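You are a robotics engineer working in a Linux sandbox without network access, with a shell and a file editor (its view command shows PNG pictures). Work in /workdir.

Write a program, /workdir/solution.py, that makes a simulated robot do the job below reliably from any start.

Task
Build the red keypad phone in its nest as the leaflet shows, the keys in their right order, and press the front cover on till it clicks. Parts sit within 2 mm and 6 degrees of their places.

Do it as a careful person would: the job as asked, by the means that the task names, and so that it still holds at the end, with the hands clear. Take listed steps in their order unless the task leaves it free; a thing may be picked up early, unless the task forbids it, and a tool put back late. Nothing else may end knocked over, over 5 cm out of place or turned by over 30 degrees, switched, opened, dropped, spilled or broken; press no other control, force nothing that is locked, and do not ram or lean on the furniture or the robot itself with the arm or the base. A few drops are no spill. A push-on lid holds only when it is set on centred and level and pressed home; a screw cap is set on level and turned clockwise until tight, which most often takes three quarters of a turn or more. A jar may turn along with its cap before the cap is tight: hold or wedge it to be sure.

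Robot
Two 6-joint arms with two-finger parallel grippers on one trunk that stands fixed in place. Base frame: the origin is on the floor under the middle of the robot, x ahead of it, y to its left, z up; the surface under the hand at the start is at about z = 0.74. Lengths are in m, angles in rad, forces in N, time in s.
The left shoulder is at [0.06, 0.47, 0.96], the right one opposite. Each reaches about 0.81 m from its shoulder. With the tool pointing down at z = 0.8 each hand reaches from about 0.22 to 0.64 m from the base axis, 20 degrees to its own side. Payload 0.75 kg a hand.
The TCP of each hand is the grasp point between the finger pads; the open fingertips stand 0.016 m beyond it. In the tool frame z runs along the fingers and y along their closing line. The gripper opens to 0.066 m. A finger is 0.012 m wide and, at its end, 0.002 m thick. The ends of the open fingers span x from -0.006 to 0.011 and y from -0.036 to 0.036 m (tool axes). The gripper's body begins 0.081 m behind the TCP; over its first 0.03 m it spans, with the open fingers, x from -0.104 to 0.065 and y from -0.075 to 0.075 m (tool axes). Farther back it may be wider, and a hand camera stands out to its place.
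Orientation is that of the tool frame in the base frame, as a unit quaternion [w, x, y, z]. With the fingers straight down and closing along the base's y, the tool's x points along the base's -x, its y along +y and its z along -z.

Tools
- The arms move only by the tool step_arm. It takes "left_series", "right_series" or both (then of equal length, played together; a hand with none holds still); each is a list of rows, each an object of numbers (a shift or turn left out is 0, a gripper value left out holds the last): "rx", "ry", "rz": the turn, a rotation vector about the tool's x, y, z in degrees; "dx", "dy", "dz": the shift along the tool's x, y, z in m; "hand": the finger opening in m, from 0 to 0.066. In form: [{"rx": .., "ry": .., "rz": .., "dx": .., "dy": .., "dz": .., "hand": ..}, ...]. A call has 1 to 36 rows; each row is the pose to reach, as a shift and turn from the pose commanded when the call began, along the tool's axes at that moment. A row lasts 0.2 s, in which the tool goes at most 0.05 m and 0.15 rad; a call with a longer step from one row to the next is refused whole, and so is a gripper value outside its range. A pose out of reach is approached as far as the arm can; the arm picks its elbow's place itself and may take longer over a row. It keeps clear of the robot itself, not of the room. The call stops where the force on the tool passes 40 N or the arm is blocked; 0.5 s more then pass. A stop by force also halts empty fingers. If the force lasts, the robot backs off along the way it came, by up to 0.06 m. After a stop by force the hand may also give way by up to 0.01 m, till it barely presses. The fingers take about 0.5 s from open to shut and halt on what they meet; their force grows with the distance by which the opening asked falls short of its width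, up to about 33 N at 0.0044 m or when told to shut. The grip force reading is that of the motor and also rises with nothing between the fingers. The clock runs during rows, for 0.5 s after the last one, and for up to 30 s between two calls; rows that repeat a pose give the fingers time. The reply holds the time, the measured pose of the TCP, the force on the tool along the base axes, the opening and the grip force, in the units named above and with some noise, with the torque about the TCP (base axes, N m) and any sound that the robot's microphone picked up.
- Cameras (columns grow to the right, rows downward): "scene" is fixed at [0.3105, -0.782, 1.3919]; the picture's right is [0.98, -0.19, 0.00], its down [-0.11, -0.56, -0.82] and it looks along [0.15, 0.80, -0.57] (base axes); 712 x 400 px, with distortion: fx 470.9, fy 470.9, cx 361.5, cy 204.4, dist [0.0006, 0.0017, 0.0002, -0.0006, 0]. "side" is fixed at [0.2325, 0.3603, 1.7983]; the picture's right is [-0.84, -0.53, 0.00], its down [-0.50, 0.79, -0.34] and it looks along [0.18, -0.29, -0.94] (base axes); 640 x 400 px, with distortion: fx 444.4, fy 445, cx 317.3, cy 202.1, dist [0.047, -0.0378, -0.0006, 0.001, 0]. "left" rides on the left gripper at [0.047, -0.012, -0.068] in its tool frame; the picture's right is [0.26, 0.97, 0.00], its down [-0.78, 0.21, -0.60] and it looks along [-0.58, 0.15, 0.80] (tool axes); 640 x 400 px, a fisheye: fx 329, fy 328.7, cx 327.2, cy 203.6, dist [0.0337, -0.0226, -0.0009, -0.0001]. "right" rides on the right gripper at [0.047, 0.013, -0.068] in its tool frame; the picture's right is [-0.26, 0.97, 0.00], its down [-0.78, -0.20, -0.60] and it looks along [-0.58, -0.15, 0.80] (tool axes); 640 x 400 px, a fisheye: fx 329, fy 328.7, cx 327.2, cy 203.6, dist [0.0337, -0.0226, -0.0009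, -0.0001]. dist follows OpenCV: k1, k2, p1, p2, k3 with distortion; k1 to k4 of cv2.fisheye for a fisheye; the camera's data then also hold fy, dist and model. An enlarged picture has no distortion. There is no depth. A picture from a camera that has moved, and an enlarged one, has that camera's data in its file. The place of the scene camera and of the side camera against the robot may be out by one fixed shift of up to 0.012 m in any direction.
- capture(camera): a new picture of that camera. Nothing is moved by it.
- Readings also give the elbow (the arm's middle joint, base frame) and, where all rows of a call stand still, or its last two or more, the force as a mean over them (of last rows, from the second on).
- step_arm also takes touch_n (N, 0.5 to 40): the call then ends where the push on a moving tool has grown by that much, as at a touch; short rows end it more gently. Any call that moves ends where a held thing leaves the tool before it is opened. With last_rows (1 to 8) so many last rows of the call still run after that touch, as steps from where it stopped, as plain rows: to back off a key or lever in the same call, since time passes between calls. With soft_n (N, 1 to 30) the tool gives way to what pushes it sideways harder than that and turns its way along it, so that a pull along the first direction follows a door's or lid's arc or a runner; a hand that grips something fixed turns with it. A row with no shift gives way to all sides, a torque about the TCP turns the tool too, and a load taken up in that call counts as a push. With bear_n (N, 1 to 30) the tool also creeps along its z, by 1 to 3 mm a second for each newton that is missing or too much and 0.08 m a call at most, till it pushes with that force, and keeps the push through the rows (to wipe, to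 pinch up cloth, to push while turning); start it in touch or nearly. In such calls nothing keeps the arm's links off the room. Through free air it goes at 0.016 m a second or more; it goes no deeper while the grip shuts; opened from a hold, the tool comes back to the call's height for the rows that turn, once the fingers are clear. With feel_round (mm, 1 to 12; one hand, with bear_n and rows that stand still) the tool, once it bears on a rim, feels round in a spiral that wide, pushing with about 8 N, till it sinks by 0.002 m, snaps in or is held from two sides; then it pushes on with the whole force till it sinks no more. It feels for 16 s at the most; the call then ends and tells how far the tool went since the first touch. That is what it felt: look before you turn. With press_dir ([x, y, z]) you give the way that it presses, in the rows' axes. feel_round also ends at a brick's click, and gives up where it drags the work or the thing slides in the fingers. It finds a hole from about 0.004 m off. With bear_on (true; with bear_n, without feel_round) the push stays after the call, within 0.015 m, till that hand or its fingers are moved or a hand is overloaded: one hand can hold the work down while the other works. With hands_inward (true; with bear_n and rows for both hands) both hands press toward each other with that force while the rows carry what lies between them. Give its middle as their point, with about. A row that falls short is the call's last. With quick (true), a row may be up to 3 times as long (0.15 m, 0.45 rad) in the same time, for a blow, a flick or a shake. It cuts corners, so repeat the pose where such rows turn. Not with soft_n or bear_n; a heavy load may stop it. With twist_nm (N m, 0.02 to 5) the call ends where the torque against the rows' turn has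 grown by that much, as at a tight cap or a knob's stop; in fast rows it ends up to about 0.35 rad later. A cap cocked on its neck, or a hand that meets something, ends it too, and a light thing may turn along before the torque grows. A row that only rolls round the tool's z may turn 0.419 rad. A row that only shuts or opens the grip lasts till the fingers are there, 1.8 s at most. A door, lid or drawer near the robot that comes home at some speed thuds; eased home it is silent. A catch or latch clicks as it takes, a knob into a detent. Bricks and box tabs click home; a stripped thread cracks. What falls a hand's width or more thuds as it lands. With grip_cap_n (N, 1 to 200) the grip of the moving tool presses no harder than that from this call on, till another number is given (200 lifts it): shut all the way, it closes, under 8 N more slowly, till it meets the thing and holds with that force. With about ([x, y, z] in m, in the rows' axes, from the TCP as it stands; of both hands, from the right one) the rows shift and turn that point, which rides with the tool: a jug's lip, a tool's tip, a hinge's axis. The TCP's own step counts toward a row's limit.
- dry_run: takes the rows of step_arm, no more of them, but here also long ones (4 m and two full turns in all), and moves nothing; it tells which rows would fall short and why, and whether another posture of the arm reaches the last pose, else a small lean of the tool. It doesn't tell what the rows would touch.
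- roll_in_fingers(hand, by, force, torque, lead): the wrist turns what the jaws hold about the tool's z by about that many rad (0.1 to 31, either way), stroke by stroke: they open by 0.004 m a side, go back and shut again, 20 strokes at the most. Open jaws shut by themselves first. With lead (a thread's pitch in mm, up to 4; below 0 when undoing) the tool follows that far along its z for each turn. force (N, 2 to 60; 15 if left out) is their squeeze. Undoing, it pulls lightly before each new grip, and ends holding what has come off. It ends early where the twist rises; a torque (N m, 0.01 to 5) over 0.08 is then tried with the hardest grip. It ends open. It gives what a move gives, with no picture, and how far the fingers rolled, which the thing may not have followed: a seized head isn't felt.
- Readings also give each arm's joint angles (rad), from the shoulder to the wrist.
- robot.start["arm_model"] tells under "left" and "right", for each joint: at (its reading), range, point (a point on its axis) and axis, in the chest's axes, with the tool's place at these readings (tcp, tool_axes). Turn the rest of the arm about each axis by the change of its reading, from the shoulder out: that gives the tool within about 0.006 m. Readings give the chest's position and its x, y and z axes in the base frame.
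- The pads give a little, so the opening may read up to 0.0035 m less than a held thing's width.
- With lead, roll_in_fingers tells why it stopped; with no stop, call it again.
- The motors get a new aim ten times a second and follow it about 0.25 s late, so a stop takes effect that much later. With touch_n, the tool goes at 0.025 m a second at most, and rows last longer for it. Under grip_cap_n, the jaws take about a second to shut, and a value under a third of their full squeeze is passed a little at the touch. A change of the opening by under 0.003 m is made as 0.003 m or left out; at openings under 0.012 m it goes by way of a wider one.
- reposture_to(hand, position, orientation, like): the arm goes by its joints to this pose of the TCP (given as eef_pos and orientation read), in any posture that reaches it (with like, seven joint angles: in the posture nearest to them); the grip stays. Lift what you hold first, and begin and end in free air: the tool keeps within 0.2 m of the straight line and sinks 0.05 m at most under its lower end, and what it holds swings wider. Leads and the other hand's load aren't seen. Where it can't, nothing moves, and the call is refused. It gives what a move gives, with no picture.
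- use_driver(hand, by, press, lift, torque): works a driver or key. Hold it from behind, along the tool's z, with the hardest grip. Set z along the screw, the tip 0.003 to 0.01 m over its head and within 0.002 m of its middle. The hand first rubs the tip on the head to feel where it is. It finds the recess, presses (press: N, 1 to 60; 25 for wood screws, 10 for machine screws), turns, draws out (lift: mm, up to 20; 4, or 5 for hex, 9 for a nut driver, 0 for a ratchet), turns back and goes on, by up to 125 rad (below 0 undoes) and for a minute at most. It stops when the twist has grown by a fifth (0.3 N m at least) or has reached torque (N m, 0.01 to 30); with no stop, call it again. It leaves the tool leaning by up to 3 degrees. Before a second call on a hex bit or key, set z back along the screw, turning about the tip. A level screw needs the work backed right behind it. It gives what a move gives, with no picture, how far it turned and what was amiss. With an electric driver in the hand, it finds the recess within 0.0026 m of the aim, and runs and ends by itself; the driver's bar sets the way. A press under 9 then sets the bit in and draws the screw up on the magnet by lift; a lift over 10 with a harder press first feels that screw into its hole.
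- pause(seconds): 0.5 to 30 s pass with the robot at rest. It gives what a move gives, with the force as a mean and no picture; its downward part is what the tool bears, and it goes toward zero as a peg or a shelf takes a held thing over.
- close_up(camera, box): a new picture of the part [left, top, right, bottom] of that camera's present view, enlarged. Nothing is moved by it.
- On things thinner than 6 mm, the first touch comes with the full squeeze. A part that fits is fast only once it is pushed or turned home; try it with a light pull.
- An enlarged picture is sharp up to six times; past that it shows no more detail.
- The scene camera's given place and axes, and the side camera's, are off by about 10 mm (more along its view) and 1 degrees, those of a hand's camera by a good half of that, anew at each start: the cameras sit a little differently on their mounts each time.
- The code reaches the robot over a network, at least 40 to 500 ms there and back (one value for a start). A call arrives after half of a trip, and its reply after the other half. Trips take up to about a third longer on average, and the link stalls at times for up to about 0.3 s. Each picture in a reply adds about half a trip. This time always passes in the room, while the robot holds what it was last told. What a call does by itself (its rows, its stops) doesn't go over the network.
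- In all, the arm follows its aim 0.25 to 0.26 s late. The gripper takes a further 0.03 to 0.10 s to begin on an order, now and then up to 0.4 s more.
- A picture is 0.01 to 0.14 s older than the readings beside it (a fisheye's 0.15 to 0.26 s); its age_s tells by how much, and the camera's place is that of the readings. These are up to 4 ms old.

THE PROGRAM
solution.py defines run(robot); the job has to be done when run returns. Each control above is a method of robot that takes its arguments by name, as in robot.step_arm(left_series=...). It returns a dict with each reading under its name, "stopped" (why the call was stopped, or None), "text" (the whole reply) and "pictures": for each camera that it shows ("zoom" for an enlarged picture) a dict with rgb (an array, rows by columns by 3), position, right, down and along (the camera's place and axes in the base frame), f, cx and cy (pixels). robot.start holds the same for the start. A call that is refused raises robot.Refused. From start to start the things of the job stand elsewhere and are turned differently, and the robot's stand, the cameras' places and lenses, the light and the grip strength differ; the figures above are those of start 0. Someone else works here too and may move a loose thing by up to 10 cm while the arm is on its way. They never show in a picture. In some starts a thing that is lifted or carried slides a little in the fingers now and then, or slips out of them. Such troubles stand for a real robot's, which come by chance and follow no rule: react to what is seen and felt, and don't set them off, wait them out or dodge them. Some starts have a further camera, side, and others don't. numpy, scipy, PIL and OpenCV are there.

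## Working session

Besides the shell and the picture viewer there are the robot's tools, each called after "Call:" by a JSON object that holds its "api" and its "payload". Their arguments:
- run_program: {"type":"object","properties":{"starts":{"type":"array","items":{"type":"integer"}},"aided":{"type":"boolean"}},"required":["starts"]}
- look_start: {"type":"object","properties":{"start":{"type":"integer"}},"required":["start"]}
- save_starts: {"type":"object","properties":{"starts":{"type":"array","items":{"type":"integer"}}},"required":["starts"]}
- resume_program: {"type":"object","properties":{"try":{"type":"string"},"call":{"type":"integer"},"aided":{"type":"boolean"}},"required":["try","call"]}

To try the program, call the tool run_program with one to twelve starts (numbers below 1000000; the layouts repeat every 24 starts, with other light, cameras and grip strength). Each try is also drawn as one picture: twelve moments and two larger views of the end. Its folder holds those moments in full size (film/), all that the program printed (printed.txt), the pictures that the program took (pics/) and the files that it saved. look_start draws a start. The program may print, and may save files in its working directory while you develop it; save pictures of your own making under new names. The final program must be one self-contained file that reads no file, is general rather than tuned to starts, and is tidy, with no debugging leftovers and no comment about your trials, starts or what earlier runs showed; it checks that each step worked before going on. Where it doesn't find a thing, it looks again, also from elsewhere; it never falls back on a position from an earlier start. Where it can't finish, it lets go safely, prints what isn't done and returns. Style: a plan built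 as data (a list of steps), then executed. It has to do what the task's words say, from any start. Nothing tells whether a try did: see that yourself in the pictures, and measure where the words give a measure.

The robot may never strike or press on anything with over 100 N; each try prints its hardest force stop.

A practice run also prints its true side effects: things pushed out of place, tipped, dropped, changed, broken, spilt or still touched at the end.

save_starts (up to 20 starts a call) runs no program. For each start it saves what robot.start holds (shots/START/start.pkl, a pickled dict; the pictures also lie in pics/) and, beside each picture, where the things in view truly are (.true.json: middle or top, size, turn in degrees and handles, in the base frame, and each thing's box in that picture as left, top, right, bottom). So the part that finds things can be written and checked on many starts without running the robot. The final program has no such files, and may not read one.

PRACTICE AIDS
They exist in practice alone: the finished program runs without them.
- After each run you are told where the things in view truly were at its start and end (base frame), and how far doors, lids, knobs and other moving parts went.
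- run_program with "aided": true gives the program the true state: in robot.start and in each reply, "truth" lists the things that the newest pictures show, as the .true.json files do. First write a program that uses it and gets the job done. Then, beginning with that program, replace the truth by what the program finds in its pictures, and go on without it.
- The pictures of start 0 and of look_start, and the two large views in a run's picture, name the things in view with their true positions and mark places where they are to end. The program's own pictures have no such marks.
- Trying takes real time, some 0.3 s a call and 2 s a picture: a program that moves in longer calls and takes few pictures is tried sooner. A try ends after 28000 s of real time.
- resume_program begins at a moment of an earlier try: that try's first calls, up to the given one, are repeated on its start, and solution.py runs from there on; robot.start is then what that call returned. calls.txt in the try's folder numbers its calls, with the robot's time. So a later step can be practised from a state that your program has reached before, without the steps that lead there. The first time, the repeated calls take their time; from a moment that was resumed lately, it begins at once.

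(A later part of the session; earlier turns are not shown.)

Call:
{"api": "run_program", "payload": {"starts": [24,25,26,27,28,29,30,31,32,33,34,35], "aided": true}}

```text
start 24: the program ran to its end; ended at 1597 s after 960 calls; force stops 0; side effects: none; picture: runs/037_start24/film.png
truly, at the start (base frame, m): red back shell middle [0.371, 0.086, 0.746], turned 10.0 degrees; white battery middle [0.564, 0.243, 0.743], turned -117.0 degrees; ringer speaker middle [0.49, 0.282, 0.753], turned -90.0 degrees; vibration motor middle [0.49, 0.332, 0.753], turned -90.0 degrees; keypad board middle [0.591, 0.426, 0.748], turned -82.0 degrees; small display middle [0.632, -0.037, 0.753], turned -75.0 degrees; earpiece middle [0.49, 0.383, 0.753], turned -90.0 degrees; key frame middle [0.439, -0.035, 0.741], turned -70.0 degrees; call key row middle [0.611, -0.109, 0.752], turned -104.0 degrees; key row one to three middle [0.407, -0.105, 0.743], turned -115.0 degrees; key row four to six middle [0.652, -0.168, 0.743], turned -87.0 degrees; key row seven to nine middle [0.467, -0.126, 0.754], turned -92.0 degrees; star key row middle [0.493, -0.11, 0.752], turned -86.0 degrees; red front cover middle [0.631, -0.313, 0.744], turned -146.0 degrees; leaflet middle [0.792, 0.123, 0.873], turned -85.0 degrees
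truly, at the end (base frame, m): red back shell middle [0.537, 0.078, 0.756], turned -90.0 degrees; white battery middle [0.516, 0.078, 0.754], turned -90.0 degrees; ringer speaker middle [0.568, 0.088, 0.754], turned -90.0 degrees; vibration motor middle [0.568, 0.064, 0.754], turned -85.0 degrees; keypad board middle [0.534, 0.078, 0.759], turned -90.0 degrees; small display middle [0.561, 0.078, 0.76], turned -90.0 degrees; earpiece middle [0.587, 0.078, 0.76], turned -89.0 degrees; key frame middle [0.507, 0.078, 0.76], turned -90.0 degrees; call key row middle [0.532, 0.078, 0.762], turned -90.0 degrees; key row one to three middle [0.521, 0.078, 0.762], turned -90.0 degrees; key row four to six middle [0.51, 0.078, 0.762], turned -90.0 degrees; key row seven to nine middle [0.499, 0.078, 0.762], turned -90.0 degrees; star key row middle [0.488, 0.078, 0.762], turned -90.0 degrees; red front cover middle [0.535, 0.078, 0.76], turned -90.0 degrees; stubby screwdriver middle [0.33, -0.757, 0.756], turned -86.0 degrees; jaw screw middle [0.42, -0.745, 0.755], turned -90.0 degrees

start 25: the program ran to its end; ended at 1847 s after 976 calls; force stops 0; side effects: none; picture: runs/037_start25/film.png
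truly, at the start (base frame, m): red back shell middle [0.552, 0.138, 0.746], turned -89.0 degrees; white battery middle [0.663, 0.219, 0.743], turned -66.0 degrees; ringer speaker middle [0.49, 0.232, 0.753], turned -90.0 degrees; vibration motor middle [0.49, 0.282, 0.753], turned -90.0 degrees; keypad board middle [0.601, 0.345, 0.752], turned -84.0 degrees; small display middle [0.662, -0.083, 0.749], turned -66.0 degrees; earpiece middle [0.49, 0.333, 0.753], turned -90.0 degrees; key frame middle [0.522, -0.08, 0.752], turned -102.0 degrees; call key row middle [0.59, -0.11, 0.743], turned -110.0 degrees; key row one to three middle [0.397, -0.059, 0.743], turned -123.0 degrees; key row four to six middle [0.61, -0.217, 0.743], turned -67.0 degrees; key row seven to nine middle [0.443, -0.147, 0.743], turned -126.0 degrees; star key row middle [0.565, -0.197, 0.751], turned -79.0 degrees; red front cover middle [0.651, -0.357, 0.744], turned -111.0 degrees
truly, at the end (base frame, m): red back shell middle [0.537, 0.028, 0.756], turned -90.0 degrees; white battery middle [0.516, 0.028, 0.754], turned -90.0 degrees; ringer speaker middle [0.569, 0.038, 0.754], turned -90.0 degrees; vibration motor middle [0.569, 0.014, 0.754], turned -90.0 degrees; keypad board middle [0.535, 0.028, 0.759], turned -90.0 degrees; small display middle [0.562, 0.028, 0.76], turned -90.0 degrees; earpiece middle [0.587, 0.028, 0.76], turned -90.0 degrees; key frame middle [0.507, 0.028, 0.76], turned -90.0 degrees; call key row middle [0.532, 0.028, 0.762], turned -90.0 degrees; key row one to three middle [0.521, 0.028, 0.762], turned -90.0 degrees; key row four to six middle [0.51, 0.028, 0.762], turned -91.0 degrees; key row seven to nine middle [0.499, 0.027, 0.762], turned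 -89.0 degrees; star key row middle [0.488, 0.028, 0.762], turned -90.0 degrees; red front cover middle [0.535, 0.028, 0.76], turned -88.0 degrees; stubby screwdriver middle [0.33, -0.807, 0.756], turned -86.0 degrees; jaw screw middle [0.42, -0.795, 0.755], turned -90.0 degrees

start 26: the program ran to its end; ended at 1506 s after 1013 calls; force stops 0; side effects: none; picture: runs/037_start26/film.png
truly, at the start (base frame, m): red back shell middle [0.353, 0.219, 0.746], turned -13.0 degrees; white battery middle [0.547, 0.154, 0.743], turned -126.0 degrees; ringer speaker middle [0.49, 0.232, 0.753], turned -90.0 degrees; vibration motor middle [0.49, 0.282, 0.753], turned -90.0 degrees; keypad board middle [0.697, 0.319, 0.747], turned -83.0 degrees; small display middle [0.627, -0.07, 0.751], turned -91.0 degrees; earpiece middle [0.491, 0.337, 0.753], turned -88.0 degrees; key frame middle [0.537, -0.108, 0.75], turned -92.0 degrees; call key row middle [0.701, -0.149, 0.743], turned -89.0 degrees; key row one to three middle [0.393, -0.069, 0.743], turned -121.0 degrees; key row four to six middle [0.557, -0.252, 0.743], turned -108.0 degrees; key row seven to nine middle [0.672, -0.1, 0.743], turned -81.0 degrees; star key row middle [0.416, -0.169, 0.743], turned -80.0 degrees; red front cover middle [0.632, -0.3, 0.744], turned 166.0 degrees
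truly, at the end (base frame, m): red back shell middle [0.537, 0.028, 0.756], turned -90.0 degrees; white battery middle [0.517, 0.028, 0.754], turned -90.0 degrees; ringer speaker middle [0.569, 0.038, 0.754], turned -90.0 degrees; vibration motor middle [0.569, 0.013, 0.754], turned -94.0 degrees; keypad board middle [0.535, 0.028, 0.759], turned -90.0 degrees; small display middle [0.562, 0.028, 0.76], turned -90.0 degrees; earpiece middle [0.587, 0.028, 0.76], turned -90.0 degrees; key frame middle [0.508, 0.027, 0.76], turned -91.0 degrees; call key row middle [0.533, 0.027, 0.762], turned -91.0 degrees; key row one to three middle [0.522, 0.027, 0.762], turned -91.0 degrees; key row four to six middle [0.511, 0.027, 0.762], turned -91.0 degrees; key row seven to nine middle [0.5, 0.027, 0.762], turned -91.0 degrees; star key row middle [0.489, 0.027, 0.762], turned -91.0 degrees; red front cover middle [0.535, 0.028, 0.76], turned -90.0 degrees; stubby screwdriver middle [0.33, -0.808, 0.756], turned -86.0 degrees; jaw screw middle [0.42, -0.795, 0.755], turned -90.0 degrees

start 27: the program ran to its end; ended at 1486 s after 893 calls; force stops 0; side effects: none; picture: runs/037_start27/film.png
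truly, at the start (base frame, m): red back shell middle [0.388, 0.155, 0.746], turned 104.0 degrees; white battery middle [0.651, 0.26, 0.743], turned -79.0 degrees; ringer speaker middle [0.49, 0.232, 0.753], turned -90.0 degrees; vibration motor middle [0.49, 0.282, 0.753], turned -90.0 degrees; keypad board middle [0.662, 0.346, 0.75], turned -113.0 degrees; small display middle [0.616, -0.112, 0.749], turned -99.0 degrees; earpiece middle [0.49, 0.332, 0.753], turned -90.0 degrees; key frame middle [0.487, -0.098, 0.75], turned -70.0 degrees; call key row middle [0.581, -0.234, 0.743], turned -82.0 degrees; key row one to three middle [0.379, -0.082, 0.743], turned -121.0 degrees; key row four to six middle [0.614, -0.212, 0.743], turned -85.0 degrees; key row seven to nine middle [0.573, -0.159, 0.752], turned -85.0 degrees; star key row middle [0.44, -0.168, 0.743], turned -84.0 degrees; red front cover middle [0.713, -0.339, 0.744], turned -139.0 degrees
truly, at the end (base frame, m): red back shell middle [0.537, 0.028, 0.756], turned -90.0 degrees; white battery middle [0.516, 0.027, 0.754], turned -90.0 degrees; ringer speaker middle [0.569, 0.039, 0.754], turned -90.0 degrees; vibration motor middle [0.569, 0.013, 0.754], turned -97.0 degrees; keypad board middle [0.535, 0.028, 0.759], turned -90.0 degrees; small display middle [0.562, 0.028, 0.76], turned -90.0 degrees; earpiece middle [0.587, 0.028, 0.76], turned -88.0 degrees; key frame middle [0.507, 0.028, 0.76], turned -90.0 degrees; call key row middle [0.533, 0.028, 0.762], turned -90.0 degrees; key row one to three middle [0.521, 0.028, 0.762], turned -90.0 degrees; key row four to six middle [0.51, 0.027, 0.762], turned -90.0 degrees; key row seven to nine middle [0.499, 0.027, 0.762], turned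 -90.0 degrees; star key row middle [0.489, 0.027, 0.762], turned -90.0 degrees; red front cover middle [0.535, 0.028, 0.76], turned -90.0 degrees; stubby screwdriver middle [0.33, -0.808, 0.756], turned -86.0 degrees; jaw screw middle [0.42, -0.795, 0.755], turned -90.0 degrees

start 28: the program ran to its end; ended at 2009 s after 1012 calls; force stops 0; side effects: none; picture: runs/037_start28/film.png
truly, at the start (base frame, m): red back shell middle [0.597, 0.196, 0.746], turned 12.0 degrees; white battery middle [0.577, 0.325, 0.748], turned -101.0 degrees; ringer speaker middle [0.49, 0.282, 0.753], turned -90.0 degrees; vibration motor middle [0.49, 0.332, 0.753], turned -90.0 degrees; keypad board middle [0.665, 0.41, 0.749], turned -72.0 degrees; small display middle [0.609, -0.034, 0.748], turned -90.0 degrees; earpiece middle [0.49, 0.382, 0.753], turned -90.0 degrees; key frame middle [0.472, -0.02, 0.747], turned -83.0 degrees; call key row middle [0.576, -0.186, 0.743], turned -63.0 degrees; key row one to three middle [0.403, -0.035, 0.743], turned -104.0 degrees; key row four to six middle [0.682, -0.133, 0.743], turned -102.0 degrees; key row seven to nine middle [0.604, -0.11, 0.752], turned -100.0 degrees; star key row middle [0.441, -0.15, 0.743], turned -117.0 degrees; red front cover middle [0.461, -0.256, 0.744], turned 50.0 degrees; leaflet middle [0.789, 0.13, 0.873], turned -85.0 degrees
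truly, at the end (base frame, m): red back shell middle [0.537, 0.078, 0.756], turned -90.0 degrees; white battery middle [0.517, 0.078, 0.754], turned -90.0 degrees; ringer speaker middle [0.568, 0.088, 0.754], turned -90.0 degrees; vibration motor middle [0.569, 0.064, 0.754], turned -89.0 degrees; keypad board middle [0.534, 0.078, 0.759], turned -90.0 degrees; small display middle [0.561, 0.078, 0.76], turned -90.0 degrees; earpiece middle [0.587, 0.078, 0.76], turned -90.0 degrees; key frame middle [0.508, 0.078, 0.76], turned -89.0 degrees; call key row middle [0.533, 0.079, 0.762], turned -89.0 degrees; key row one to three middle [0.522, 0.079, 0.762], turned -90.0 degrees; key row four to six middle [0.511, 0.078, 0.762], turned -89.0 degrees; key row seven to nine middle [0.499, 0.078, 0.762], turned -89.0 degrees; star key row middle [0.489, 0.078, 0.762], turned -89.0 degrees; red front cover middle [0.535, 0.078, 0.76], turned -88.0 degrees; stubby screwdriver middle [0.33, -0.758, 0.756], turned -86.0 degrees; jaw screw middle [0.42, -0.745, 0.755], turned -90.0 degrees

start 29: the program ran to its end; ended at 1507 s after 894 calls; force stops 0; side effects: none; picture: runs/037_start29/film.png
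truly, at the start (base frame, m): red back shell middle [0.287, 0.192, 0.746], turned -33.0 degrees; white battery middle [0.631, 0.298, 0.743], turned -107.0 degrees; ringer speaker middle [0.49, 0.332, 0.753], turned -90.0 degrees; vibration motor middle [0.49, 0.382, 0.753], turned -90.0 degrees; keypad board middle [0.614, 0.475, 0.749], turned -123.0 degrees; small display middle [0.61, 0.023, 0.748], turned -71.0 degrees; earpiece middle [0.49, 0.432, 0.753], turned -90.0 degrees; key frame middle [0.409, 0.033, 0.741], turned -121.0 degrees; call key row middle [0.593, -0.076, 0.754], turned -90.0 degrees; key row one to three middle [0.482, -0.072, 0.754], turned -89.0 degrees; key row four to six middle [0.67, -0.09, 0.744], turned -115.0 degrees; key row seven to nine middle [0.562, -0.063, 0.753], turned -91.0 degrees; star key row middle [0.436, -0.085, 0.743], turned -104.0 degrees; red front cover middle [0.599, -0.201, 0.744], turned -38.0 degrees
truly, at the end (base frame, m): red back shell middle [0.537, 0.128, 0.756], turned -90.0 degrees; white battery middle [0.517, 0.128, 0.754], turned -90.0 degrees; ringer speaker middle [0.569, 0.138, 0.754], turned -89.0 degrees; keypad board middle [0.535, 0.128, 0.759], turned -90.0 degrees; small display middle [0.562, 0.128, 0.76], turned -90.0 degrees; earpiece middle [0.587, 0.128, 0.76], turned -90.0 degrees; key frame middle [0.507, 0.128, 0.76], turned -90.0 degrees; call key row middle [0.533, 0.128, 0.762], turned -89.0 degrees; key row one to three middle [0.522, 0.128, 0.762], turned -90.0 degrees; key row four to six middle [0.511, 0.127, 0.762], turned -90.0 degrees; key row seven to nine middle [0.499, 0.128, 0.762], turned -89.0 degrees; star key row middle [0.488, 0.127, 0.762], turned -89.0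 degrees; red front cover middle [0.535, 0.128, 0.76], turned -88.0 degrees; stubby screwdriver middle [0.33, -0.708, 0.756], turned -86.0 degrees; jaw screw middle [0.42, -0.695, 0.755], turned -90.0 degrees; jaw screw middle [0.42, -0.731, 0.755], turned -90.0 degrees

start 30: the program ran to its end; ended at 1493 s after 893 calls; force stops 0; side effects: none; picture: runs/037_start30/film.png
truly, at the start (base frame, m): red back shell middle [0.409, 0.143, 0.746], turned -20.0 degrees; white battery middle [0.55, 0.185, 0.743], turned -120.0 degrees; ringer speaker middle [0.49, 0.232, 0.753], turned -90.0 degrees; vibration motor middle [0.49, 0.282, 0.753], turned -90.0 degrees; keypad board middle [0.594, 0.387, 0.747], turned -120.0 degrees; small display middle [0.638, -0.1, 0.753], turned -91.0 degrees; earpiece middle [0.49, 0.332, 0.753], turned -90.0 degrees; key frame middle [0.567, -0.069, 0.751], turned -91.0 degrees; call key row middle [0.614, -0.162, 0.753], turned -90.0 degrees; key row one to three middle [0.464, -0.067, 0.743], turned -120.0 degrees; key row four to six middle [0.709, -0.181, 0.743], turned -125.0 degrees; key row seven to nine middle [0.464, -0.132, 0.743], turned -125.0 degrees; star key row middle [0.409, -0.118, 0.743], turned -91.0 degrees; red front cover middle [0.629, -0.352, 0.744], turned 1.0 degrees; jaw screw middle [0.42, -0.795, 0.755], turned -90.0 degrees; stubby screwdriver middle [0.33, -0.808, 0.756], turned -86.0 degrees
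truly, at the end (base frame, m): red back shell middle [0.537, 0.028, 0.756], turned -90.0 degrees; white battery middle [0.517, 0.028, 0.754], turned -90.0 degrees; ringer speaker middle [0.568, 0.038, 0.754], turned -90.0 degrees; vibration motor middle [0.569, 0.013, 0.754], turned -94.0 degrees; keypad board middle [0.535, 0.028, 0.759], turned -90.0 degrees; small display middle [0.562, 0.028, 0.76], turned -90.0 degrees; earpiece middle [0.587, 0.028, 0.76], turned -88.0 degrees; key frame middle [0.507, 0.028, 0.76], turned -90.0 degrees; call key row middle [0.532, 0.028, 0.762], turned -91.0 degrees; key row one to three middle [0.521, 0.027, 0.762], turned -90.0 degrees; key row four to six middle [0.51, 0.028, 0.762], turned -91.0 degrees; key row seven to nine middle [0.499, 0.027, 0.762], turned -91.0 degrees; star key row middle [0.488, 0.028, 0.762], turned -90.0 degrees; red front cover middle [0.535, 0.028, 0.76], turned -90.0 degrees; stubby screwdriver middle [0.33, -0.808, 0.756], turned -86.0 degrees; jaw screw middle [0.42, -0.795, 0.755], turned -90.0 degrees

start 31: the program ran to its end; ended at 1825 s after 1061 calls; force stops 0; side effects: none; picture: runs/037_start31/film.png
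truly, at the start (base frame, m): red back shell middle [0.358, 0.077, 0.746], turned -57.0 degrees; white battery middle [0.566, 0.136, 0.743], turned -94.0 degrees; ringer speaker middle [0.491, 0.228, 0.753], turned -90.0 degrees; vibration motor middle [0.49, 0.282, 0.753], turned -90.0 degrees; keypad board middle [0.589, 0.305, 0.749], turned -96.0 degrees; small display middle [0.629, -0.1, 0.753], turned -101.0 degrees; earpiece middle [0.49, 0.332, 0.753], turned -90.0 degrees; key frame middle [0.484, -0.086, 0.748], turned -96.0 degrees; call key row middle [0.606, -0.21, 0.745], turned -90.0 degrees; key row one to three middle [0.421, -0.113, 0.743], turned -77.0 degrees; key row four to six middle [0.684, -0.125, 0.743], turned -111.0 degrees; key row seven to nine middle [0.474, -0.212, 0.743], turned -95.0 degrees; star key row middle [0.515, -0.182, 0.754], turned -87.0 degrees; red front cover middle [0.732, -0.258, 0.744], turned 59.0 degrees
truly, at the end (base frame, m): red back shell middle [0.537, 0.027, 0.756], turned -90.0 degrees; white battery middle [0.516, 0.027, 0.754], turned -91.0 degrees; ringer speaker middle [0.568, 0.038, 0.754], turned -90.0 degrees; keypad board middle [0.535, 0.027, 0.759], turned -90.0 degrees; small display middle [0.562, 0.027, 0.76], turned -90.0 degrees; key frame middle [0.507, 0.027, 0.76], turned -90.0 degrees; call key row middle [0.533, 0.027, 0.762], turned -90.0 degrees; key row one to three middle [0.522, 0.027, 0.762], turned -90.0 degrees; key row four to six middle [0.51, 0.027, 0.762], turned -90.0 degrees; key row seven to nine middle [0.499, 0.028, 0.762], turned -90.0 degrees; star key row middle [0.488, 0.027, 0.762], turned -90.0 degrees; red front cover middle [0.535, 0.027, 0.76], turned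 -89.0 degrees; stubby screwdriver middle [0.33, -0.808, 0.756], turned -86.0 degrees

start 32: the program ran to its end; ended at 1774 s after 1109 calls; force stops 0; side effects: none; picture: runs/037_start32/film.png
truly, at the start (base frame, m): red back shell middle [0.376, 0.142, 0.746], turned -131.0 degrees; white battery middle [0.661, 0.171, 0.743], turned -126.0 degrees; ringer speaker middle [0.49, 0.232, 0.753], turned -90.0 degrees; vibration motor middle [0.49, 0.282, 0.753], turned -90.0 degrees; keypad board middle [0.668, 0.329, 0.749], turned -79.0 degrees; small display middle [0.631, -0.112, 0.749], turned -56.0 degrees; key frame middle [0.52, -0.085, 0.752], turned -100.0 degrees; call key row middle [0.566, -0.236, 0.743], turned -99.0 degrees; key row one to three middle [0.455, -0.067, 0.743], turned -101.0 degrees; key row four to six middle [0.608, -0.241, 0.743], turned -94.0 degrees; key row seven to nine middle [0.661, -0.182, 0.754], turned -84.0 degrees; star key row middle [0.421, -0.091, 0.743], turned -74.0 degrees; red front cover middle [0.718, -0.288, 0.744], turned 82.0 degrees
truly, at the end (base frame, m): red back shell middle [0.537, 0.028, 0.756], turned -90.0 degrees; white battery middle [0.517, 0.028, 0.754], turned -90.0 degrees; ringer speaker middle [0.569, 0.038, 0.754], turned -90.0 degrees; vibration motor middle [0.569, 0.013, 0.754], turned -89.0 degrees; keypad board middle [0.535, 0.028, 0.759], turned -90.0 degrees; small display middle [0.562, 0.028, 0.76], turned -90.0 degrees; key frame middle [0.508, 0.028, 0.76], turned -89.0 degrees; call key row middle [0.533, 0.028, 0.762], turned -89.0 degrees; key row one to three middle [0.523, 0.029, 0.762], turned -89.0 degrees; key row four to six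 middle [0.512, 0.028, 0.762], turned -89.0 degrees; key row seven to nine middle [0.5, 0.028, 0.762], turned -89.0 degrees; star key row middle [0.489, 0.028, 0.762], turned -89.0 degrees; red front cover middle [0.535, 0.028, 0.76], turned -91.0 degrees; stubby screwdriver middle [0.33, -0.808, 0.756], turned -86.0 degrees

start 33: the program ran to its end; ended at 1105 s after 689 calls; force stops 4, the hardest at 40 N; side effects: none; picture: runs/037_start33/film.png
truly, at the start (base frame, m): red back shell middle [0.328, 0.03, 0.746], turned 7.0 degrees; white battery middle [0.502, 0.157, 0.743], turned -89.0 degrees; ringer speaker middle [0.49, 0.232, 0.753], turned -90.0 degrees; vibration motor middle [0.49, 0.282, 0.753], turned -90.0 degrees; keypad board middle [0.572, 0.385, 0.747], turned -60.0 degrees; small display middle [0.658, -0.075, 0.749], turned -111.0 degrees; earpiece middle [0.49, 0.332, 0.753], turned -90.0 degrees; key frame middle [0.42, -0.07, 0.741], turned -66.0 degrees; call key row middle [0.599, -0.143, 0.743], turned -83.0 degrees; key row one to three middle [0.38, -0.174, 0.743], turned -104.0 degrees; key row four to six middle [0.68, -0.195, 0.743], turned -97.0 degrees; key row seven to nine middle [0.634, -0.198, 0.751], turned -97.0 degrees; star key row middle [0.554, -0.157, 0.751], turned -88.0 degrees; red front cover middle [0.699, -0.296, 0.744], turned -61.0 degrees
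truly, at the end (base frame, m): red back shell middle [0.537, 0.028, 0.756], turned -90.0 degrees; white battery middle [0.516, 0.028, 0.754], turned -90.0 degrees; ringer speaker middle [0.569, 0.038, 0.754], turned -90.0 degrees; keypad board middle [0.534, 0.028, 0.759], turned -90.0 degrees; small display middle [0.656, -0.068, 0.757], turned -108.0 degrees; key frame middle [0.42, -0.07, 0.741], turned -66.0 degrees; call key row middle [0.599, -0.143, 0.743], turned -83.0 degrees; key row one to three middle [0.38, -0.174, 0.743], turned -104.0 degrees; key row four to six middle [0.68, -0.195, 0.743], turned -97.0 degrees; key row seven to nine middle [0.634, -0.198, 0.751], turned -97.0 degrees; star key row middle [0.554, -0.157, 0.751], turned -88.0 degrees; red front cover middle [0.699, -0.296, 0.744], turned -61.0 degrees; stubby screwdriver middle [0.33, -0.808, 0.756], turned -86.0 degrees; jaw screw middle [0.42, -0.795, 0.755], turned -90.0 degrees; jaw screw middle [0.42, -0.831, 0.755], turned -90.0 degrees
Stopped: the display could not be seated. Not done: seat the display, seat the key frame, seat the call row, seat the row 123, seat the row 456, seat the row 789, seat the row *0#, seat the front cover, press the front cover.

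start 34: the program ran to its end; ended at 2105 s after 1115 calls; force stops 0; side effects: none; picture: runs/037_start34/film.png
truly, at the start (base frame, m): red back shell middle [0.403, 0.154, 0.746], turned -47.0 degrees; white battery middle [0.624, 0.134, 0.743], turned -87.0 degrees; ringer speaker middle [0.49, 0.232, 0.753], turned -90.0 degrees; vibration motor middle [0.49, 0.282, 0.753], turned -90.0 degrees; keypad board middle [0.625, 0.304, 0.749], turned -99.0 degrees; small display middle [0.607, -0.081, 0.748], turned -75.0 degrees; earpiece middle [0.489, 0.351, 0.744], turned 90.0 degrees; key frame middle [0.417, -0.07, 0.741], turned -113.0 degrees; call key row middle [0.602, -0.161, 0.752], turned -90.0 degrees; key row one to three middle [0.383, -0.166, 0.743], turned -87.0 degrees; key row four to six middle [0.668, -0.123, 0.743], turned -88.0 degrees; key row seven to nine middle [0.481, -0.154, 0.75], turned -93.0 degrees; star key row middle [0.445, -0.184, 0.743], turned -70.0 degrees; red front cover middle [0.658, -0.274, 0.744], turned -72.0 degrees; jaw screw middle [0.42, -0.795, 0.755], turned -90.0 degrees; stubby screwdriver middle [0.33, -0.807, 0.756], turned -86.0 degrees
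truly, at the end (base frame, m): red back shell middle [0.537, 0.028, 0.756], turned -90.0 degrees; white battery middle [0.516, 0.028, 0.754], turned -90.0 degrees; ringer speaker middle [0.568, 0.038, 0.754], turned -90.0 degrees; vibration motor middle [0.568, 0.013, 0.754], turned -89.0 degrees; keypad board middle [0.534, 0.028, 0.759], turned -90.0 degrees; small display middle [0.561, 0.028, 0.76], turned -90.0 degrees; earpiece middle [0.586, 0.028, 0.76], turned 90.0 degrees; key frame middle [0.507, 0.027, 0.76], turned -90.0 degrees; call key row middle [0.532, 0.027, 0.762], turned -90.0 degrees; key row one to three middle [0.521, 0.027, 0.762], turned -90.0 degrees; key row four to six middle [0.51, 0.027, 0.762], turned -90.0 degrees; key row seven to nine middle [0.5, 0.028, 0.762], turned -90.0 degrees; star key row middle [0.488, 0.028, 0.762], turned -90.0 degrees; red front cover middle [0.535, 0.028, 0.76], turned -90.0 degrees; stubby screwdriver middle [0.33, -0.807, 0.756], turned -86.0 degrees

start 35: the program ran to its end; ended at 1685 s after 1147 calls; force stops 0; side effects: none; picture: runs/037_start35/film.png
truly, at the start (base frame, m): red back shell middle [0.575, 0.204, 0.746], turned -87.0 degrees; white battery middle [0.623, 0.28, 0.749], turned -91.0 degrees; ringer speaker middle [0.49, 0.282, 0.753], turned -90.0 degrees; vibration motor middle [0.49, 0.332, 0.753], turned -90.0 degrees; keypad board middle [0.583, 0.359, 0.75], turned -79.0 degrees; small display middle [0.619, -0.039, 0.751], turned -81.0 degrees; earpiece middle [0.49, 0.382, 0.753], turned -90.0 degrees; key frame middle [0.491, -0.031, 0.75], turned -106.0 degrees; call key row middle [0.6, -0.181, 0.743], turned -88.0 degrees; key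 row one to three middle [0.384, -0.094, 0.743], turned -113.0 degrees; key row four to six middle [0.554, -0.197, 0.743], turned -107.0 degrees; key row seven to nine middle [0.606, -0.106, 0.751], turned -89.0 degrees; star key row middle [0.426, -0.066, 0.743], turned -85.0 degrees; red front cover middle [0.52, -0.322, 0.744], turned -115.0 degrees; leaflet middle [0.769, 0.057, 0.873], turned -91.0 degrees
truly, at the end (base frame, m): red back shell middle [0.537, 0.078, 0.756], turned -90.0 degrees; white battery middle [0.517, 0.078, 0.754], turned -90.0 degrees; ringer speaker middle [0.569, 0.088, 0.754], turned -90.0 degrees; vibration motor middle [0.568, 0.063, 0.754], turned -80.0 degrees; keypad board middle [0.535, 0.077, 0.759], turned -90.0 degrees; small display middle [0.562, 0.077, 0.76], turned -90.0 degrees; earpiece middle [0.587, 0.078, 0.76], turned -90.0 degrees; key frame middle [0.508, 0.078, 0.76], turned -90.0 degrees; call key row middle [0.533, 0.077, 0.762], turned -90.0 degrees; key row one to three middle [0.522, 0.077, 0.762], turned -90.0 degrees; key row four to six middle [0.511, 0.077, 0.762], turned -90.0 degrees; key row seven to nine middle [0.5, 0.077, 0.762], turned -90.0 degrees; star key row middle [0.489, 0.077, 0.762], turned -90.0 degrees; red front cover middle [0.535, 0.078, 0.76], turned -90.0 degrees; stubby screwdriver middle [0.33, -0.758, 0.756], turned -86.0 degrees; blue holder jaw middle [0.525, -0.768, 0.748], turned 180.0 degrees
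```

```bash
cd /workdir; cp -r src /tmp/src_037; for s in $(seq 24 35); do echo "== $s $(tail -1 runs/037_start$s/log.txt)"; grep -E 'TROUBLE|STRUCK|Traceback|snap' runs/037_start$s/log.txt | cut -c1-130 | head -8; done
```

```text
== 24  960 1596.8 END cpu 147
 953 1583.2    !! step_arm None {'heard': 'snap'}
== 25  976 1846.8 END cpu 169
 402  791.1   TROUBLE in sight Lost the display is not where it was pic 99
 969 1831.5    !! step_arm None {'heard': 'snap'}
== 26 1013 1506.4 END cpu 140
1006 1493.5    !! step_arm None {'heard': 'snap'}
== 27  893 1486.4 END cpu 158
 886 1473.5    !! step_arm None {'heard': 'snap'}
== 28 1012 2008.8 END cpu 150
 323  639.0   TROUBLE in pick Trouble the fingers have missed the battery pic 71
1005 1993.8    !! step_arm None {'heard': 'snap'}
== 29  894 1506.5 END cpu 206
 301  505.3   TROUBLE in sight Lost the board is not where it was pic 79
 887 1494.3    !! step_arm None {'heard': 'snap'}
== 30  893 1492.7 END cpu 157
 418  718.1   TROUBLE in pick Trouble the fingers have missed the key frame pic 100
 886 1479.8    !! step_arm None {'heard': 'snap'}
== 31 1061 1825.0 END cpu 152
 154  316.6   TROUBLE in sight Lost the back shell is not where it was pic 46
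1054 1810.7    !! step_arm None {'heard': 'snap'}
== 32 1109 1773.8 END cpu 170
 157  287.0   TROUBLE in pick Stopped the left arm stopped: stopped in row 6 (left hand): the held thing left the tool; the comman
 215  382.3   TROUBLE in put_in_seat Stopped the left arm stopped: stopped in row 11 (left hand): the held thing left the tool; th
 407  692.6   TROUBLE in measure_hold Lost the earpiece is not in the fingers pic 99
1102 1760.8    !! step_arm None {'heard': 'snap'}
== 33  689 1104.6 END cpu 141
 260  456.6   TROUBLE in grip Stopped the right arm stopped: stopped in row 1 (right hand): the force on the tool passed its limit
 395  635.4   TROUBLE in measure_hold Lost the board is not in the fingers pic 85
 423  675.4   TROUBLE in put_in_seat Stopped the left arm stopped: stopped in row 2 (left hand): the held thing left the tool; the
 531  830.6   TROUBLE in pick Trouble the fingers have missed the display pic 109
 558  877.4   TROUBLE in sight Lost the display is not where it was pic 117
 575  909.2   TROUBLE in pick Stopped the right arm stopped: stopped in row 5 (right hand): the force on the tool passed its limit
 577  912.3   TROUBLE in put_on_table Stopped the right arm stopped: stopped in row 4 (right hand): the held thing left the tool; 
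 612  969.7   TROUBLE in pick Trouble the fingers do not get down beside the display pic 128
== 34 1115 2105.2 END cpu 208
 375  732.5   TROUBLE in measure_hold Lost the earpiece is not in the fingers pic 88
 689 1316.1   TROUBLE in pick Trouble the fingers have missed the call row pic 133
1108 2091.1    !! step_arm None {'heard': 'snap'}
== 35 1147 1685.3 END cpu 168
 973 1418.2   TROUBLE in pick Trouble the fingers have missed the row 789 pic 172
1046 1516.5  STRUCK OFF {'earpiece'}
1140 1672.6    !! step_arm None {'heard': 'snap'}
```

```bash
cd /workdir; L=runs/037_start33/log.txt; awk '/===== 6 display/{p=1} p' $L | cut -c1-190 | grep -v -E 'settle n' | head -90
```

```text
 516  796.3 ===== 6 display (resume at call 516)
 524  812.6  inspect display True pic 108 [656.7 -77.1 750.2|y-111.8 t24.9] 0.70  cpu 1.3 T[658 -75 740|y-111 t25]
 524  812.6  plan r~>top c36.9 w31 o54 lean-44 tip[-1.4  2.3 -2.2] tool tilt 42 [389.2 49.6 750.8|y-60.0 t30.0] cpu 2.3
 524  812.6  > pick
 527  823.1   see pic 109 [656.9 -76.7 750.2|y-111.7 t25.3] 0.66 d (-0.42 0.05 0.00|-0.4 -0.2 0.0) T[658 -75 740|y-111 t25]
 530  827.1   land short 0.3 miss [ 0.3  1.  -0.3  0.3 -0.6  0.4] q [69.4 40.1]
 531  830.6   grip 0.0 -> 8.0 F 16.4
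 531  830.6   TROUBLE in pick Trouble the fingers have missed the display pic 109
 531  830.6  > recover
 532  831.7   grip 13.3 -> 13.2 F 0.8
 540  844.5  inspect display False pic 111 [651.0 -72.5 750.3|y-111.7 t25.3] 0.66  cpu 1.5 T[656 -68 740|y-108 t90]
 549  853.4  look_round display 2
 555  866.1  inspect display True pic 116 [543.0 -89.9 745.9|y179.4 t179.1] 0.61  cpu 2.2 T[656 -68 740|y-108 t90]
 555  866.1  plan r~>top c43.9 w34 o44 lean50 tip[11.3  0.  -0.3] tool tilt 51 [388.3 50.0 763.0|y180.0 t79.2] cpu 3.1
 555  866.1  > pick
 558  877.4   TROUBLE in sight Lost the display is not where it was pic 117
 558  877.4  > recover
 566  889.3  inspect display True pic 119 [542.6 -90.2 747.3|y179.4 t178.2] 0.61  cpu 2.5 T[656 -68 740|y-108 t90]
 566  889.3  plan r~>top c44.0 w34 o44 lean50 tip[11.3  0.  -0.3] tool tilt 51 [388.3 50.0 763.0|y180.0 t79.2] cpu 3.0
 566  889.3  > pick
 569  901.4   see pic 120 [542.6 -90.2 747.3|y179.4 t178.2] 0.61 d (0.00 0.00 0.00|0.0 0.0 0.0) T[656 -68 740|y-108 t90]
 573  906.1   land short -1.3 miss [ 1.2  0.4  1.3  0.1 -0.9  0.3] q [51.6 82.4]
 574  907.7   grip 0.0 -> 33.8 F 12.8
 575  909.2    !! step_arm stopped in row 5 (right hand): the force on the tool passed its limit at 40 N (the readings are from after the stop); the commanded pose is now the measured one {'
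 575  909.2   TROUBLE in pick Stopped the right arm stopped: stopped in row 5 (right hand): the force on the tool passed its limit at 40 N (the readings are from after the stop); the command
 575  909.2  > recover
 576  910.2   grip 0.0 -> 33.8 F 11.9
 576  910.2  > put_on_table
 577  912.3    !! step_arm stopped in row 4 (right hand): the held thing left the tool; the commanded pose is now the measured one {'stopped in row 4 (right hand)': 'the held thing left the 
 577  912.3   TROUBLE in put_on_table Stopped the right arm stopped: stopped in row 4 (right hand): the held thing left the tool; the commanded pose is now the measured one pic 120
 578  913.4   grip 39.1 -> 39.1 F 0.1
 587  924.6  inspect display False pic 122 [519.6 -76.8 777.7|y179.6 t178.8] 0.61  cpu 1.3 T[656 -68 740|y-108 t90]
 596  933.8  look_round display 2
 602  945.9  inspect display True pic 127 [542.2 -90.5 747.3|y-0.6 t169.7] 0.53  cpu 2.8 T[656 -68 740|y-108 t90]
 602  945.9  plan r~>top c44.3 w34 o44 lean-41 tip[-11.2   0.1   2.5] tool tilt 65 [350.8 18.5 762.4|y120.0 t73.2] cpu 3.4
 602  945.9  > pick
 606  963.0   see pic 128 [542.6 -90.9 745.2|y-0.5 t169.9] 0.47 d (0.44 0.78 1.94|-0.1 0.2 -0.1) T[656 -68 740|y-108 t90]
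 612  969.7   land short 3.8 miss [-0.4 -0.9 -3.8  0.7 -0.2 -0.2] q [51.1 79.4]
 612  969.7   TROUBLE in pick Trouble the fingers do not get down beside the display pic 128
 612  969.7  > recover
 620  979.7  inspect display True pic 130 [542.5 -90.4 747.3|y-0.7 t177.2] 0.62  cpu 2.6 T[656 -68 740|y-108 t90]
 620  979.7  plan r~>top c44.9 w34 o44 lean50 tip[-11.3   0.   -0.3] tool tilt 51 [350.9 18.5 763.0|y120.0 t79.2] cpu 3.1
 620  979.7  > pick
 623  992.6   see pic 131 [542.5 -90.4 747.3|y-0.7 t177.2] 0.62 d (0.00 0.00 0.00|0.0 0.0 0.0) T[656 -68 740|y-108 t90]
 628  998.4   land short -0.9 miss [ 0.8  0.5  0.9  0.2 -0.4  0. ] q [51.3 83.3]
 629 1000.0   grip 0.0 -> 33.8 F 13.6
 630 1001.4    !! step_arm stopped in row 5 (right hand): the force on the tool passed its limit at 40 N (the readings are from after the stop); the commanded pose is now the measured one {'
 630 1001.4   TROUBLE in pick Stopped the right arm stopped: stopped in row 5 (right hand): the force on the tool passed its limit at 40 N (the readings are from after the stop); the command
 630 1001.4  > recover
 631 1002.3   grip 0.0 -> 33.8 F 12.7
 631 1002.3  > put_on_table
 632 1004.3    !! step_arm stopped in row 7 (right hand): the arm was blocked (hand on something outside); the commanded pose is now the measured one {'stopped in row 7 (right hand)': 'the a
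 632 1004.3   TROUBLE in put_on_table Stopped the right arm stopped: stopped in row 7 (right hand): the arm was blocked (hand on something outside); the commanded pose is now the measured on
 633 1005.5   grip 39.1 -> 39.5 F 0.0
 642 1017.1  inspect display True pic 133 [542.7 -90.3 747.5|y179.4 t177.0] 0.52  cpu 2.7 T[656 -68 740|y-108 t90]
 642 1017.1  plan r>top c43.5 w34 o44 lean-35 tip[11.4  0.   0.6] tool tilt 66 [390.0 48.3 763.0|y-90.0 t79.2] cpu 3.2
 642 1017.1  > pick
 646 1034.3   see pic 134 [543.1 -90.8 745.8|y179.5 t177.4] 0.68 d (-0.38 -0.51 1.72|0.4 -0.0 -0.1) T[656 -68 740|y-108 t90]
 650 1039.3   land short 1.5 miss [-0.4 -1.2 -1.5  0.2  0.  -0.3] q [50.7 76.4]
 651 1041.2   grip 0.0 -> 33.8 F 12.4
 652 1042.8    !! step_arm stopped in row 5 (right hand): the force on the tool passed its limit at 40 N (the readings are from after the stop); the commanded pose is now the measured one {'
 652 1042.8   TROUBLE in pick Stopped the right arm stopped: stopped in row 5 (right hand): the force on the tool passed its limit at 40 N (the readings are from after the stop); the command
 652 1042.8  > recover
 653 1043.8   grip 0.0 -> 33.8 F 13.4
 653 1043.8  > put_on_table
 654 1046.2    !! step_arm stopped in row 4 (right hand): the held thing left the tool; the commanded pose is now the measured one {'stopped in row 4 (right hand)': 'the held thing left the 
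 654 1046.2   TROUBLE in put_on_table Stopped the right arm stopped: stopped in row 4 (right hand): the held thing left the tool; the commanded pose is now the measured one pic 134
 655 1047.4   grip 39.1 -> 39.1 F 0.0
 664 1057.0  inspect display False pic 136 [527.8 -100.9 800.6|y177.6 t176.4] 0.68  cpu 1.9 T[656 -68 740|y-108 t90]
 673 1067.4  look_round display 2
 679 1078.6  inspect display True pic 141 [543.0 -90.2 745.4|y-0.6 t179.6] 0.61  cpu 2.3 T[656 -68 740|y-108 t90]
 679 1078.6   TROUBLE in move Trouble the display could not be seated pic 141
 685 1095.7  inspect display True pic 143 [542.7 -90.2 747.6|y-0.6 t176.5] 0.61  cpu 2.5 T[656 -68 740|y-108 t90]
 685 1095.7   TROUBLE in move Trouble the display could not be seated pic 143
 689 1104.6 END cpu 141
```

```bash
cd /workdir; L=runs/037_start33/log.txt; awk '$1>=235 && $1<=285' $L | cut -c1-230 | head -40
```

```text
 238  426.2  inspect motor True pic 62 [570.1 8.3 754.7|y-91.1 t8.3] 0.74 off (1.62 1.40 1.19|6.2 -5.3 -0.2) ps 0.69 0.67 cpu 1.1 T[570 11 751|y-87 t18]
 238  426.2  plan r>seat c5.6 w10 o20 lean40 tip[-1.4  0.8  4.5] tool tilt 40 [568.7 9.9 753.5|y-90.6 t0.1] cpu 2.1
 238  426.2  > pick
 243  441.9   see pic 63 [569.9 8.6 754.5|y-91.2 t8.4] 0.88 d (-0.37 -0.23 -0.06|0.1 -0.1 -0.1) T[570 11 751|y-87 t18]
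 246  445.0   settle n 2 miss [-0.6  0.1 -0.9  0.1  0.   0.3]
 259  455.2   settle n 12 miss [-0.2 -0.9 -0.6 -0.5  0.2  0.1]
 260  456.6    !! step_arm stopped in row 1 (right hand): the force on the tool passed its limit at 40 N (the readings are from after the stop); the commanded pose is now the measured one {'stopped in row 1 (right hand)': 'the for
 260  456.6   TROUBLE in grip Stopped the right arm stopped: stopped in row 1 (right hand): the force on the tool passed its limit at 40 N (the readings are from after the stop); the commanded pose is now the measured one pic 63
 260  456.6  > recover
 261  457.7   grip 14.5 -> 14.5 F 0.0
 271  474.9  inspect motor True pic 65 [568.9 10.3 752.9|y-91.1 t2.6] 0.87 off (-0.37 0.22 -0.54|2.0 -1.5 -0.4) ps 0.67 0.68 cpu 1.0 T[569 14 751|y-101 t0]
 271  474.9  SEATED motor
 271  474.9 ===== 2 speaker (resume at call 271)
 277  485.4  inspect speaker True pic 67 [491.3 227.0 752.3|y-90.0 t0.4] 0.94  cpu 1.2 T[489 229 751|y-89 t0]
 277  485.4  plan l>seat c5.4 w20 o30 lean40 tip[0.  1.6 4.5] tool tilt 40 [569.0 34.9 753.4|y-90.6 t0.1] cpu 0.3
 277  485.4  > pick
 280  492.5   see pic 68 [491.2 226.6 752.3|y-90.1 t0.4] 0.93 d (0.46 -0.07 -0.03|0.1 -0.1 -0.1) T[489 229 751|y-89 t0]
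 281  494.2   settle n 0 miss [-0.5 -0.1  0.5  0.  -0.5 -0.1]
```

```bash
cd /workdir/dev; export OMP_NUM_THREADS=1; python mp.py 3 400 037_start33:107,109,110,111,115,116; grep -n 'def display_shape' -A14 ../src/2_models.py
```

```text
190:def display_shape():
191-    return Shape((42, 34, 3.5), [
192-        Slab("white", 0, 3.5, rect(41.75, 33.75, radius=0.6)),
193-        print_on("navy", 3.5, span(-19.35, 19.35, -10.85, 15.4)),
194-        print_on("yellow", 3.5, span(-8.45, 8.45, -16.45, -12.3))])
195-
196-
197-def frame_shape():
198-    return Shape((49, 64, 2.4), [
199-        Slab("dark", 0, 2.4, span(-24.65, 24.65, -32, -24.15), (disc(3.2, 21, -29, 12), disc(3.2, -21, -29, 12)),
200-             shade=1.3),
201-        *(Slab("dark", 0, 2.4, span(a * 20.85, a * 24.65, -24.15, 32), (), span(a * 22, a * 24.65, -24.15, 32), 1.2)
202-          for a in (1, -1)),
203-        *(Slab("dark", 0, 2.4, rect(41.8, 1.05, 0, -13.57 + 11.02 * k)) for k in range(4)),
204-        Slab("dark", 0, 2.4, span(-20.9, 20.9, 29.95, 32))])
```

View /workdir/dev/v.png

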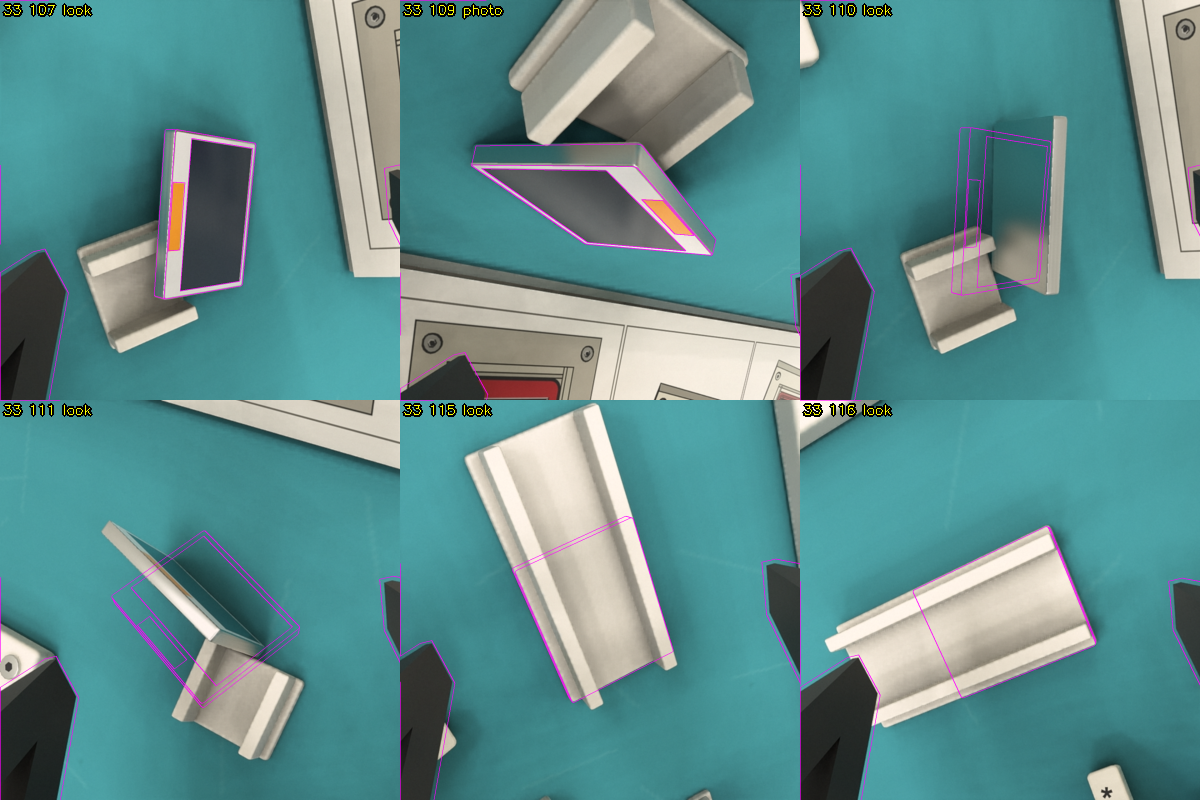

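```bash
cd /workdir/dev; cat tab.py | head -40; python tab.py 037 display | cut -c1-260; echo; python tab.py 035 display | grep -E '^ ?(9|1|17|0) ' | cut -c1-300
```

```text
# tab.py RUNprefix [part regex] : one line per move
import re,sys,glob
pat=sys.argv[2] if len(sys.argv)>2 else '.'
out=[]
for d in sorted(glob.glob('/workdir/runs/%s_start*'%sys.argv[1]),key=lambda d:int(d.split('start')[1])):
    s=d.split('start')[1]; part=None; cur=None; lastT=''
    for l in open(d+'/log.txt'):
        l=l.rstrip(); m=re.match(r' *(\d+) +[\d.]+ +(.*)',l)
        if not m: continue
        c,b=int(m[1]),m[2]
        T=re.search(r'T\[(\S+) (\S+) (\S+)\|y(\S+) t(\d+)\]',b)
        if b.startswith('====='): part=re.match(r'===== \d+ (.*) \(',b)[1]
        elif b.startswith('inspect'):
            if cur is not None and not cur.get('done'):
                cur['done']=1; cur['txt']+=' => %s t%s'%('ok' if 'True' in b else 'NOTFOUND',T[5] if T else '?')
            lastT=T[5] if T else '?'
        elif b.startswith('SEATED') and cur: cur['txt']+=' SEATED'
        elif b.startswith('plan'):
            p=re.match(r'plan (\S+(?: side)?) c(\S+) w(\d+) o(\d+) lean(\S+) tip\[(.*?)\]',b)
            cur=dict(part=part,txt='%-2s %4d %-7s %s c%.0f w%s L%s z%s t%s'%(s,c,part.split()[-1] if part[:3]=='row' else part[-7:],p[1],float(p[2]),p[3],p[5],p[6].split()[-1],lastT),n=0,ph=[]); out.append(cur)
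        elif cur and not cur.get('done'):
            if b.startswith('see'):
                cur['n']+=1
                if cur['n']==2 and T and not cur.get('held'):
                    e=re.search(r't([\d.]+)\] ([\d.]+)',b); cur['txt']+=' |lift t%s/%.0f s%s'%(T[5],float(e[1]),e[2][1:])
                elif cur.get('held'): cur['txt']+=' R'
            elif b.startswith('FORCED'): cur['txt']+=' !F:'+b.split()[1]
            elif b.startswith('as held'): cur['held']=1
            elif b.startswith('phone'): cur['txt']+=' p%s%s'%(T[5] if T else '?','M' if 'MOVED' in b else '')
            elif b.startswith('TROUBLE'): cur['txt']+=' !'+('left' if 'left the tool' in b else 'FORCE' if 'force' in b and 'forced' not in b else 'missed' if 'missed' in b else 'notseen' if 'not where' in b else '' if 'forced' in b else b[11:50])
for o in out:
    if re.search(pat,o['part']): print(o['txt'])
24  387 display r>top c20 w42 L45 z1.3 t0 |lift t0/1 s.78 => ok t0
24  424 display l>seat c4 w42 L30 z2.5 t0 |lift t0/0 s.97 p0 p0 => ok t0 SEATED
25  399 display r~>top c26 w42 L-65 z2.3 t23 !notseen => ok t23
25  410 display r~>top c26 w42 L-65 z2.3 t23 |lift t22/23 s.00 => ok t0
25  435 display l>seat c8 w42 L40 z3.2 t0 |lift t0/1 s.97 p1 p1 => ok t0 SEATED
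26  424 display r~>top c25 w33 L55 z-2.5 t25 |lift t20/20 s.69 => ok t0
26  452 display l>seat c6 w42 L35 z2.9 t0 |lift t1/1 s.94 p0 p1 => ok t0 SEATED
27  410 display r>top c18 w42 L20 z2.2 t19 |lift t19/19 s.74 => ok t0
27  437 display l>seat c9 w42 L40 z3.2 t0 |lift t0/0 s.96 p1 p1 => ok t0 SEATED
28  466 display r>top c17 w34 L30 z3.8 t21 |lift t21/22 s.85 => ok t0
28  495 display l>seat c3 w42 L25 z2.1 t0 |lift t0/0 s.88 p1 p0 => ok t0 SEATED
29  407 display l>seat c10 w34 L30 z3.8 t22 |lift t21/21 s.95 p0 p1 => ok t0 SEATED
30  364 display r>seat c18 w53 L40 z3.2 t0 |lift t0/0 s.88 p1 p1 => ok t0 SEATED
31  453 display r~>top c20 w34 L33 z-1.8 t0 |lift t1/2 s.88 => ok t0
31  478 display l>seat c6 w42 L35 z2.9 t0 |lift t0/0 s.97 p1 p2M p0 => ok t0 SEATED
32  493 display r>top c16 w42 L25 z2.1 t17 |lift t16/16 s.94 => ok t0
32  524 display l>seat c10 w42 L35 z2.9 t0 |lift t0/0 s.96 p2 p2 => ok t0 SEATED
33  524 display r~>top c37 w31 L-44 z-2.2 t25 !missed => NOTFOUND t90
33  555 display r~>top c44 w34 L50 z-0.3 t90 !notseen => ok t90
33  566 display r~>top c44 w34 L50 z-0.3 t90 !FORCE !left => NOTFOUND t90
33  602 display r~>top c44 w34 L-41 z2.5 t90 !pick Trouble the fingers do not get dow => ok t90
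33  620 display r~>top c45 w34 L50 z-0.3 t90 !FORCE !put_on_table Stopped the right arm stop => ok t90
33  642 display r>top c44 w34 L-35 z0.6 t90 !FORCE !left => NOTFOUND t90
34  498 display r>top c16 w42 L20 z1.7 t17 |lift t16/17 s.79 => ok t0
34  530 display l>seat c9 w42 L40 z3.2 t0 |lift t3/2 s.94 p1 p2 => ok t3
34  577 display l>seat c8 w42 L40 z3.2 t3 |lift t4/3 s.91 p1 p1 => ok t0 SEATED
35  422 display r>top c15 w34 L25 z2.1 t28 |lift t27/29 s.78 => ok t0
35  448 display l>seat c3 w42 L25 z2.1 t0 |lift t0/0 s.79 p1 p1 => ok t0 SEATED
```

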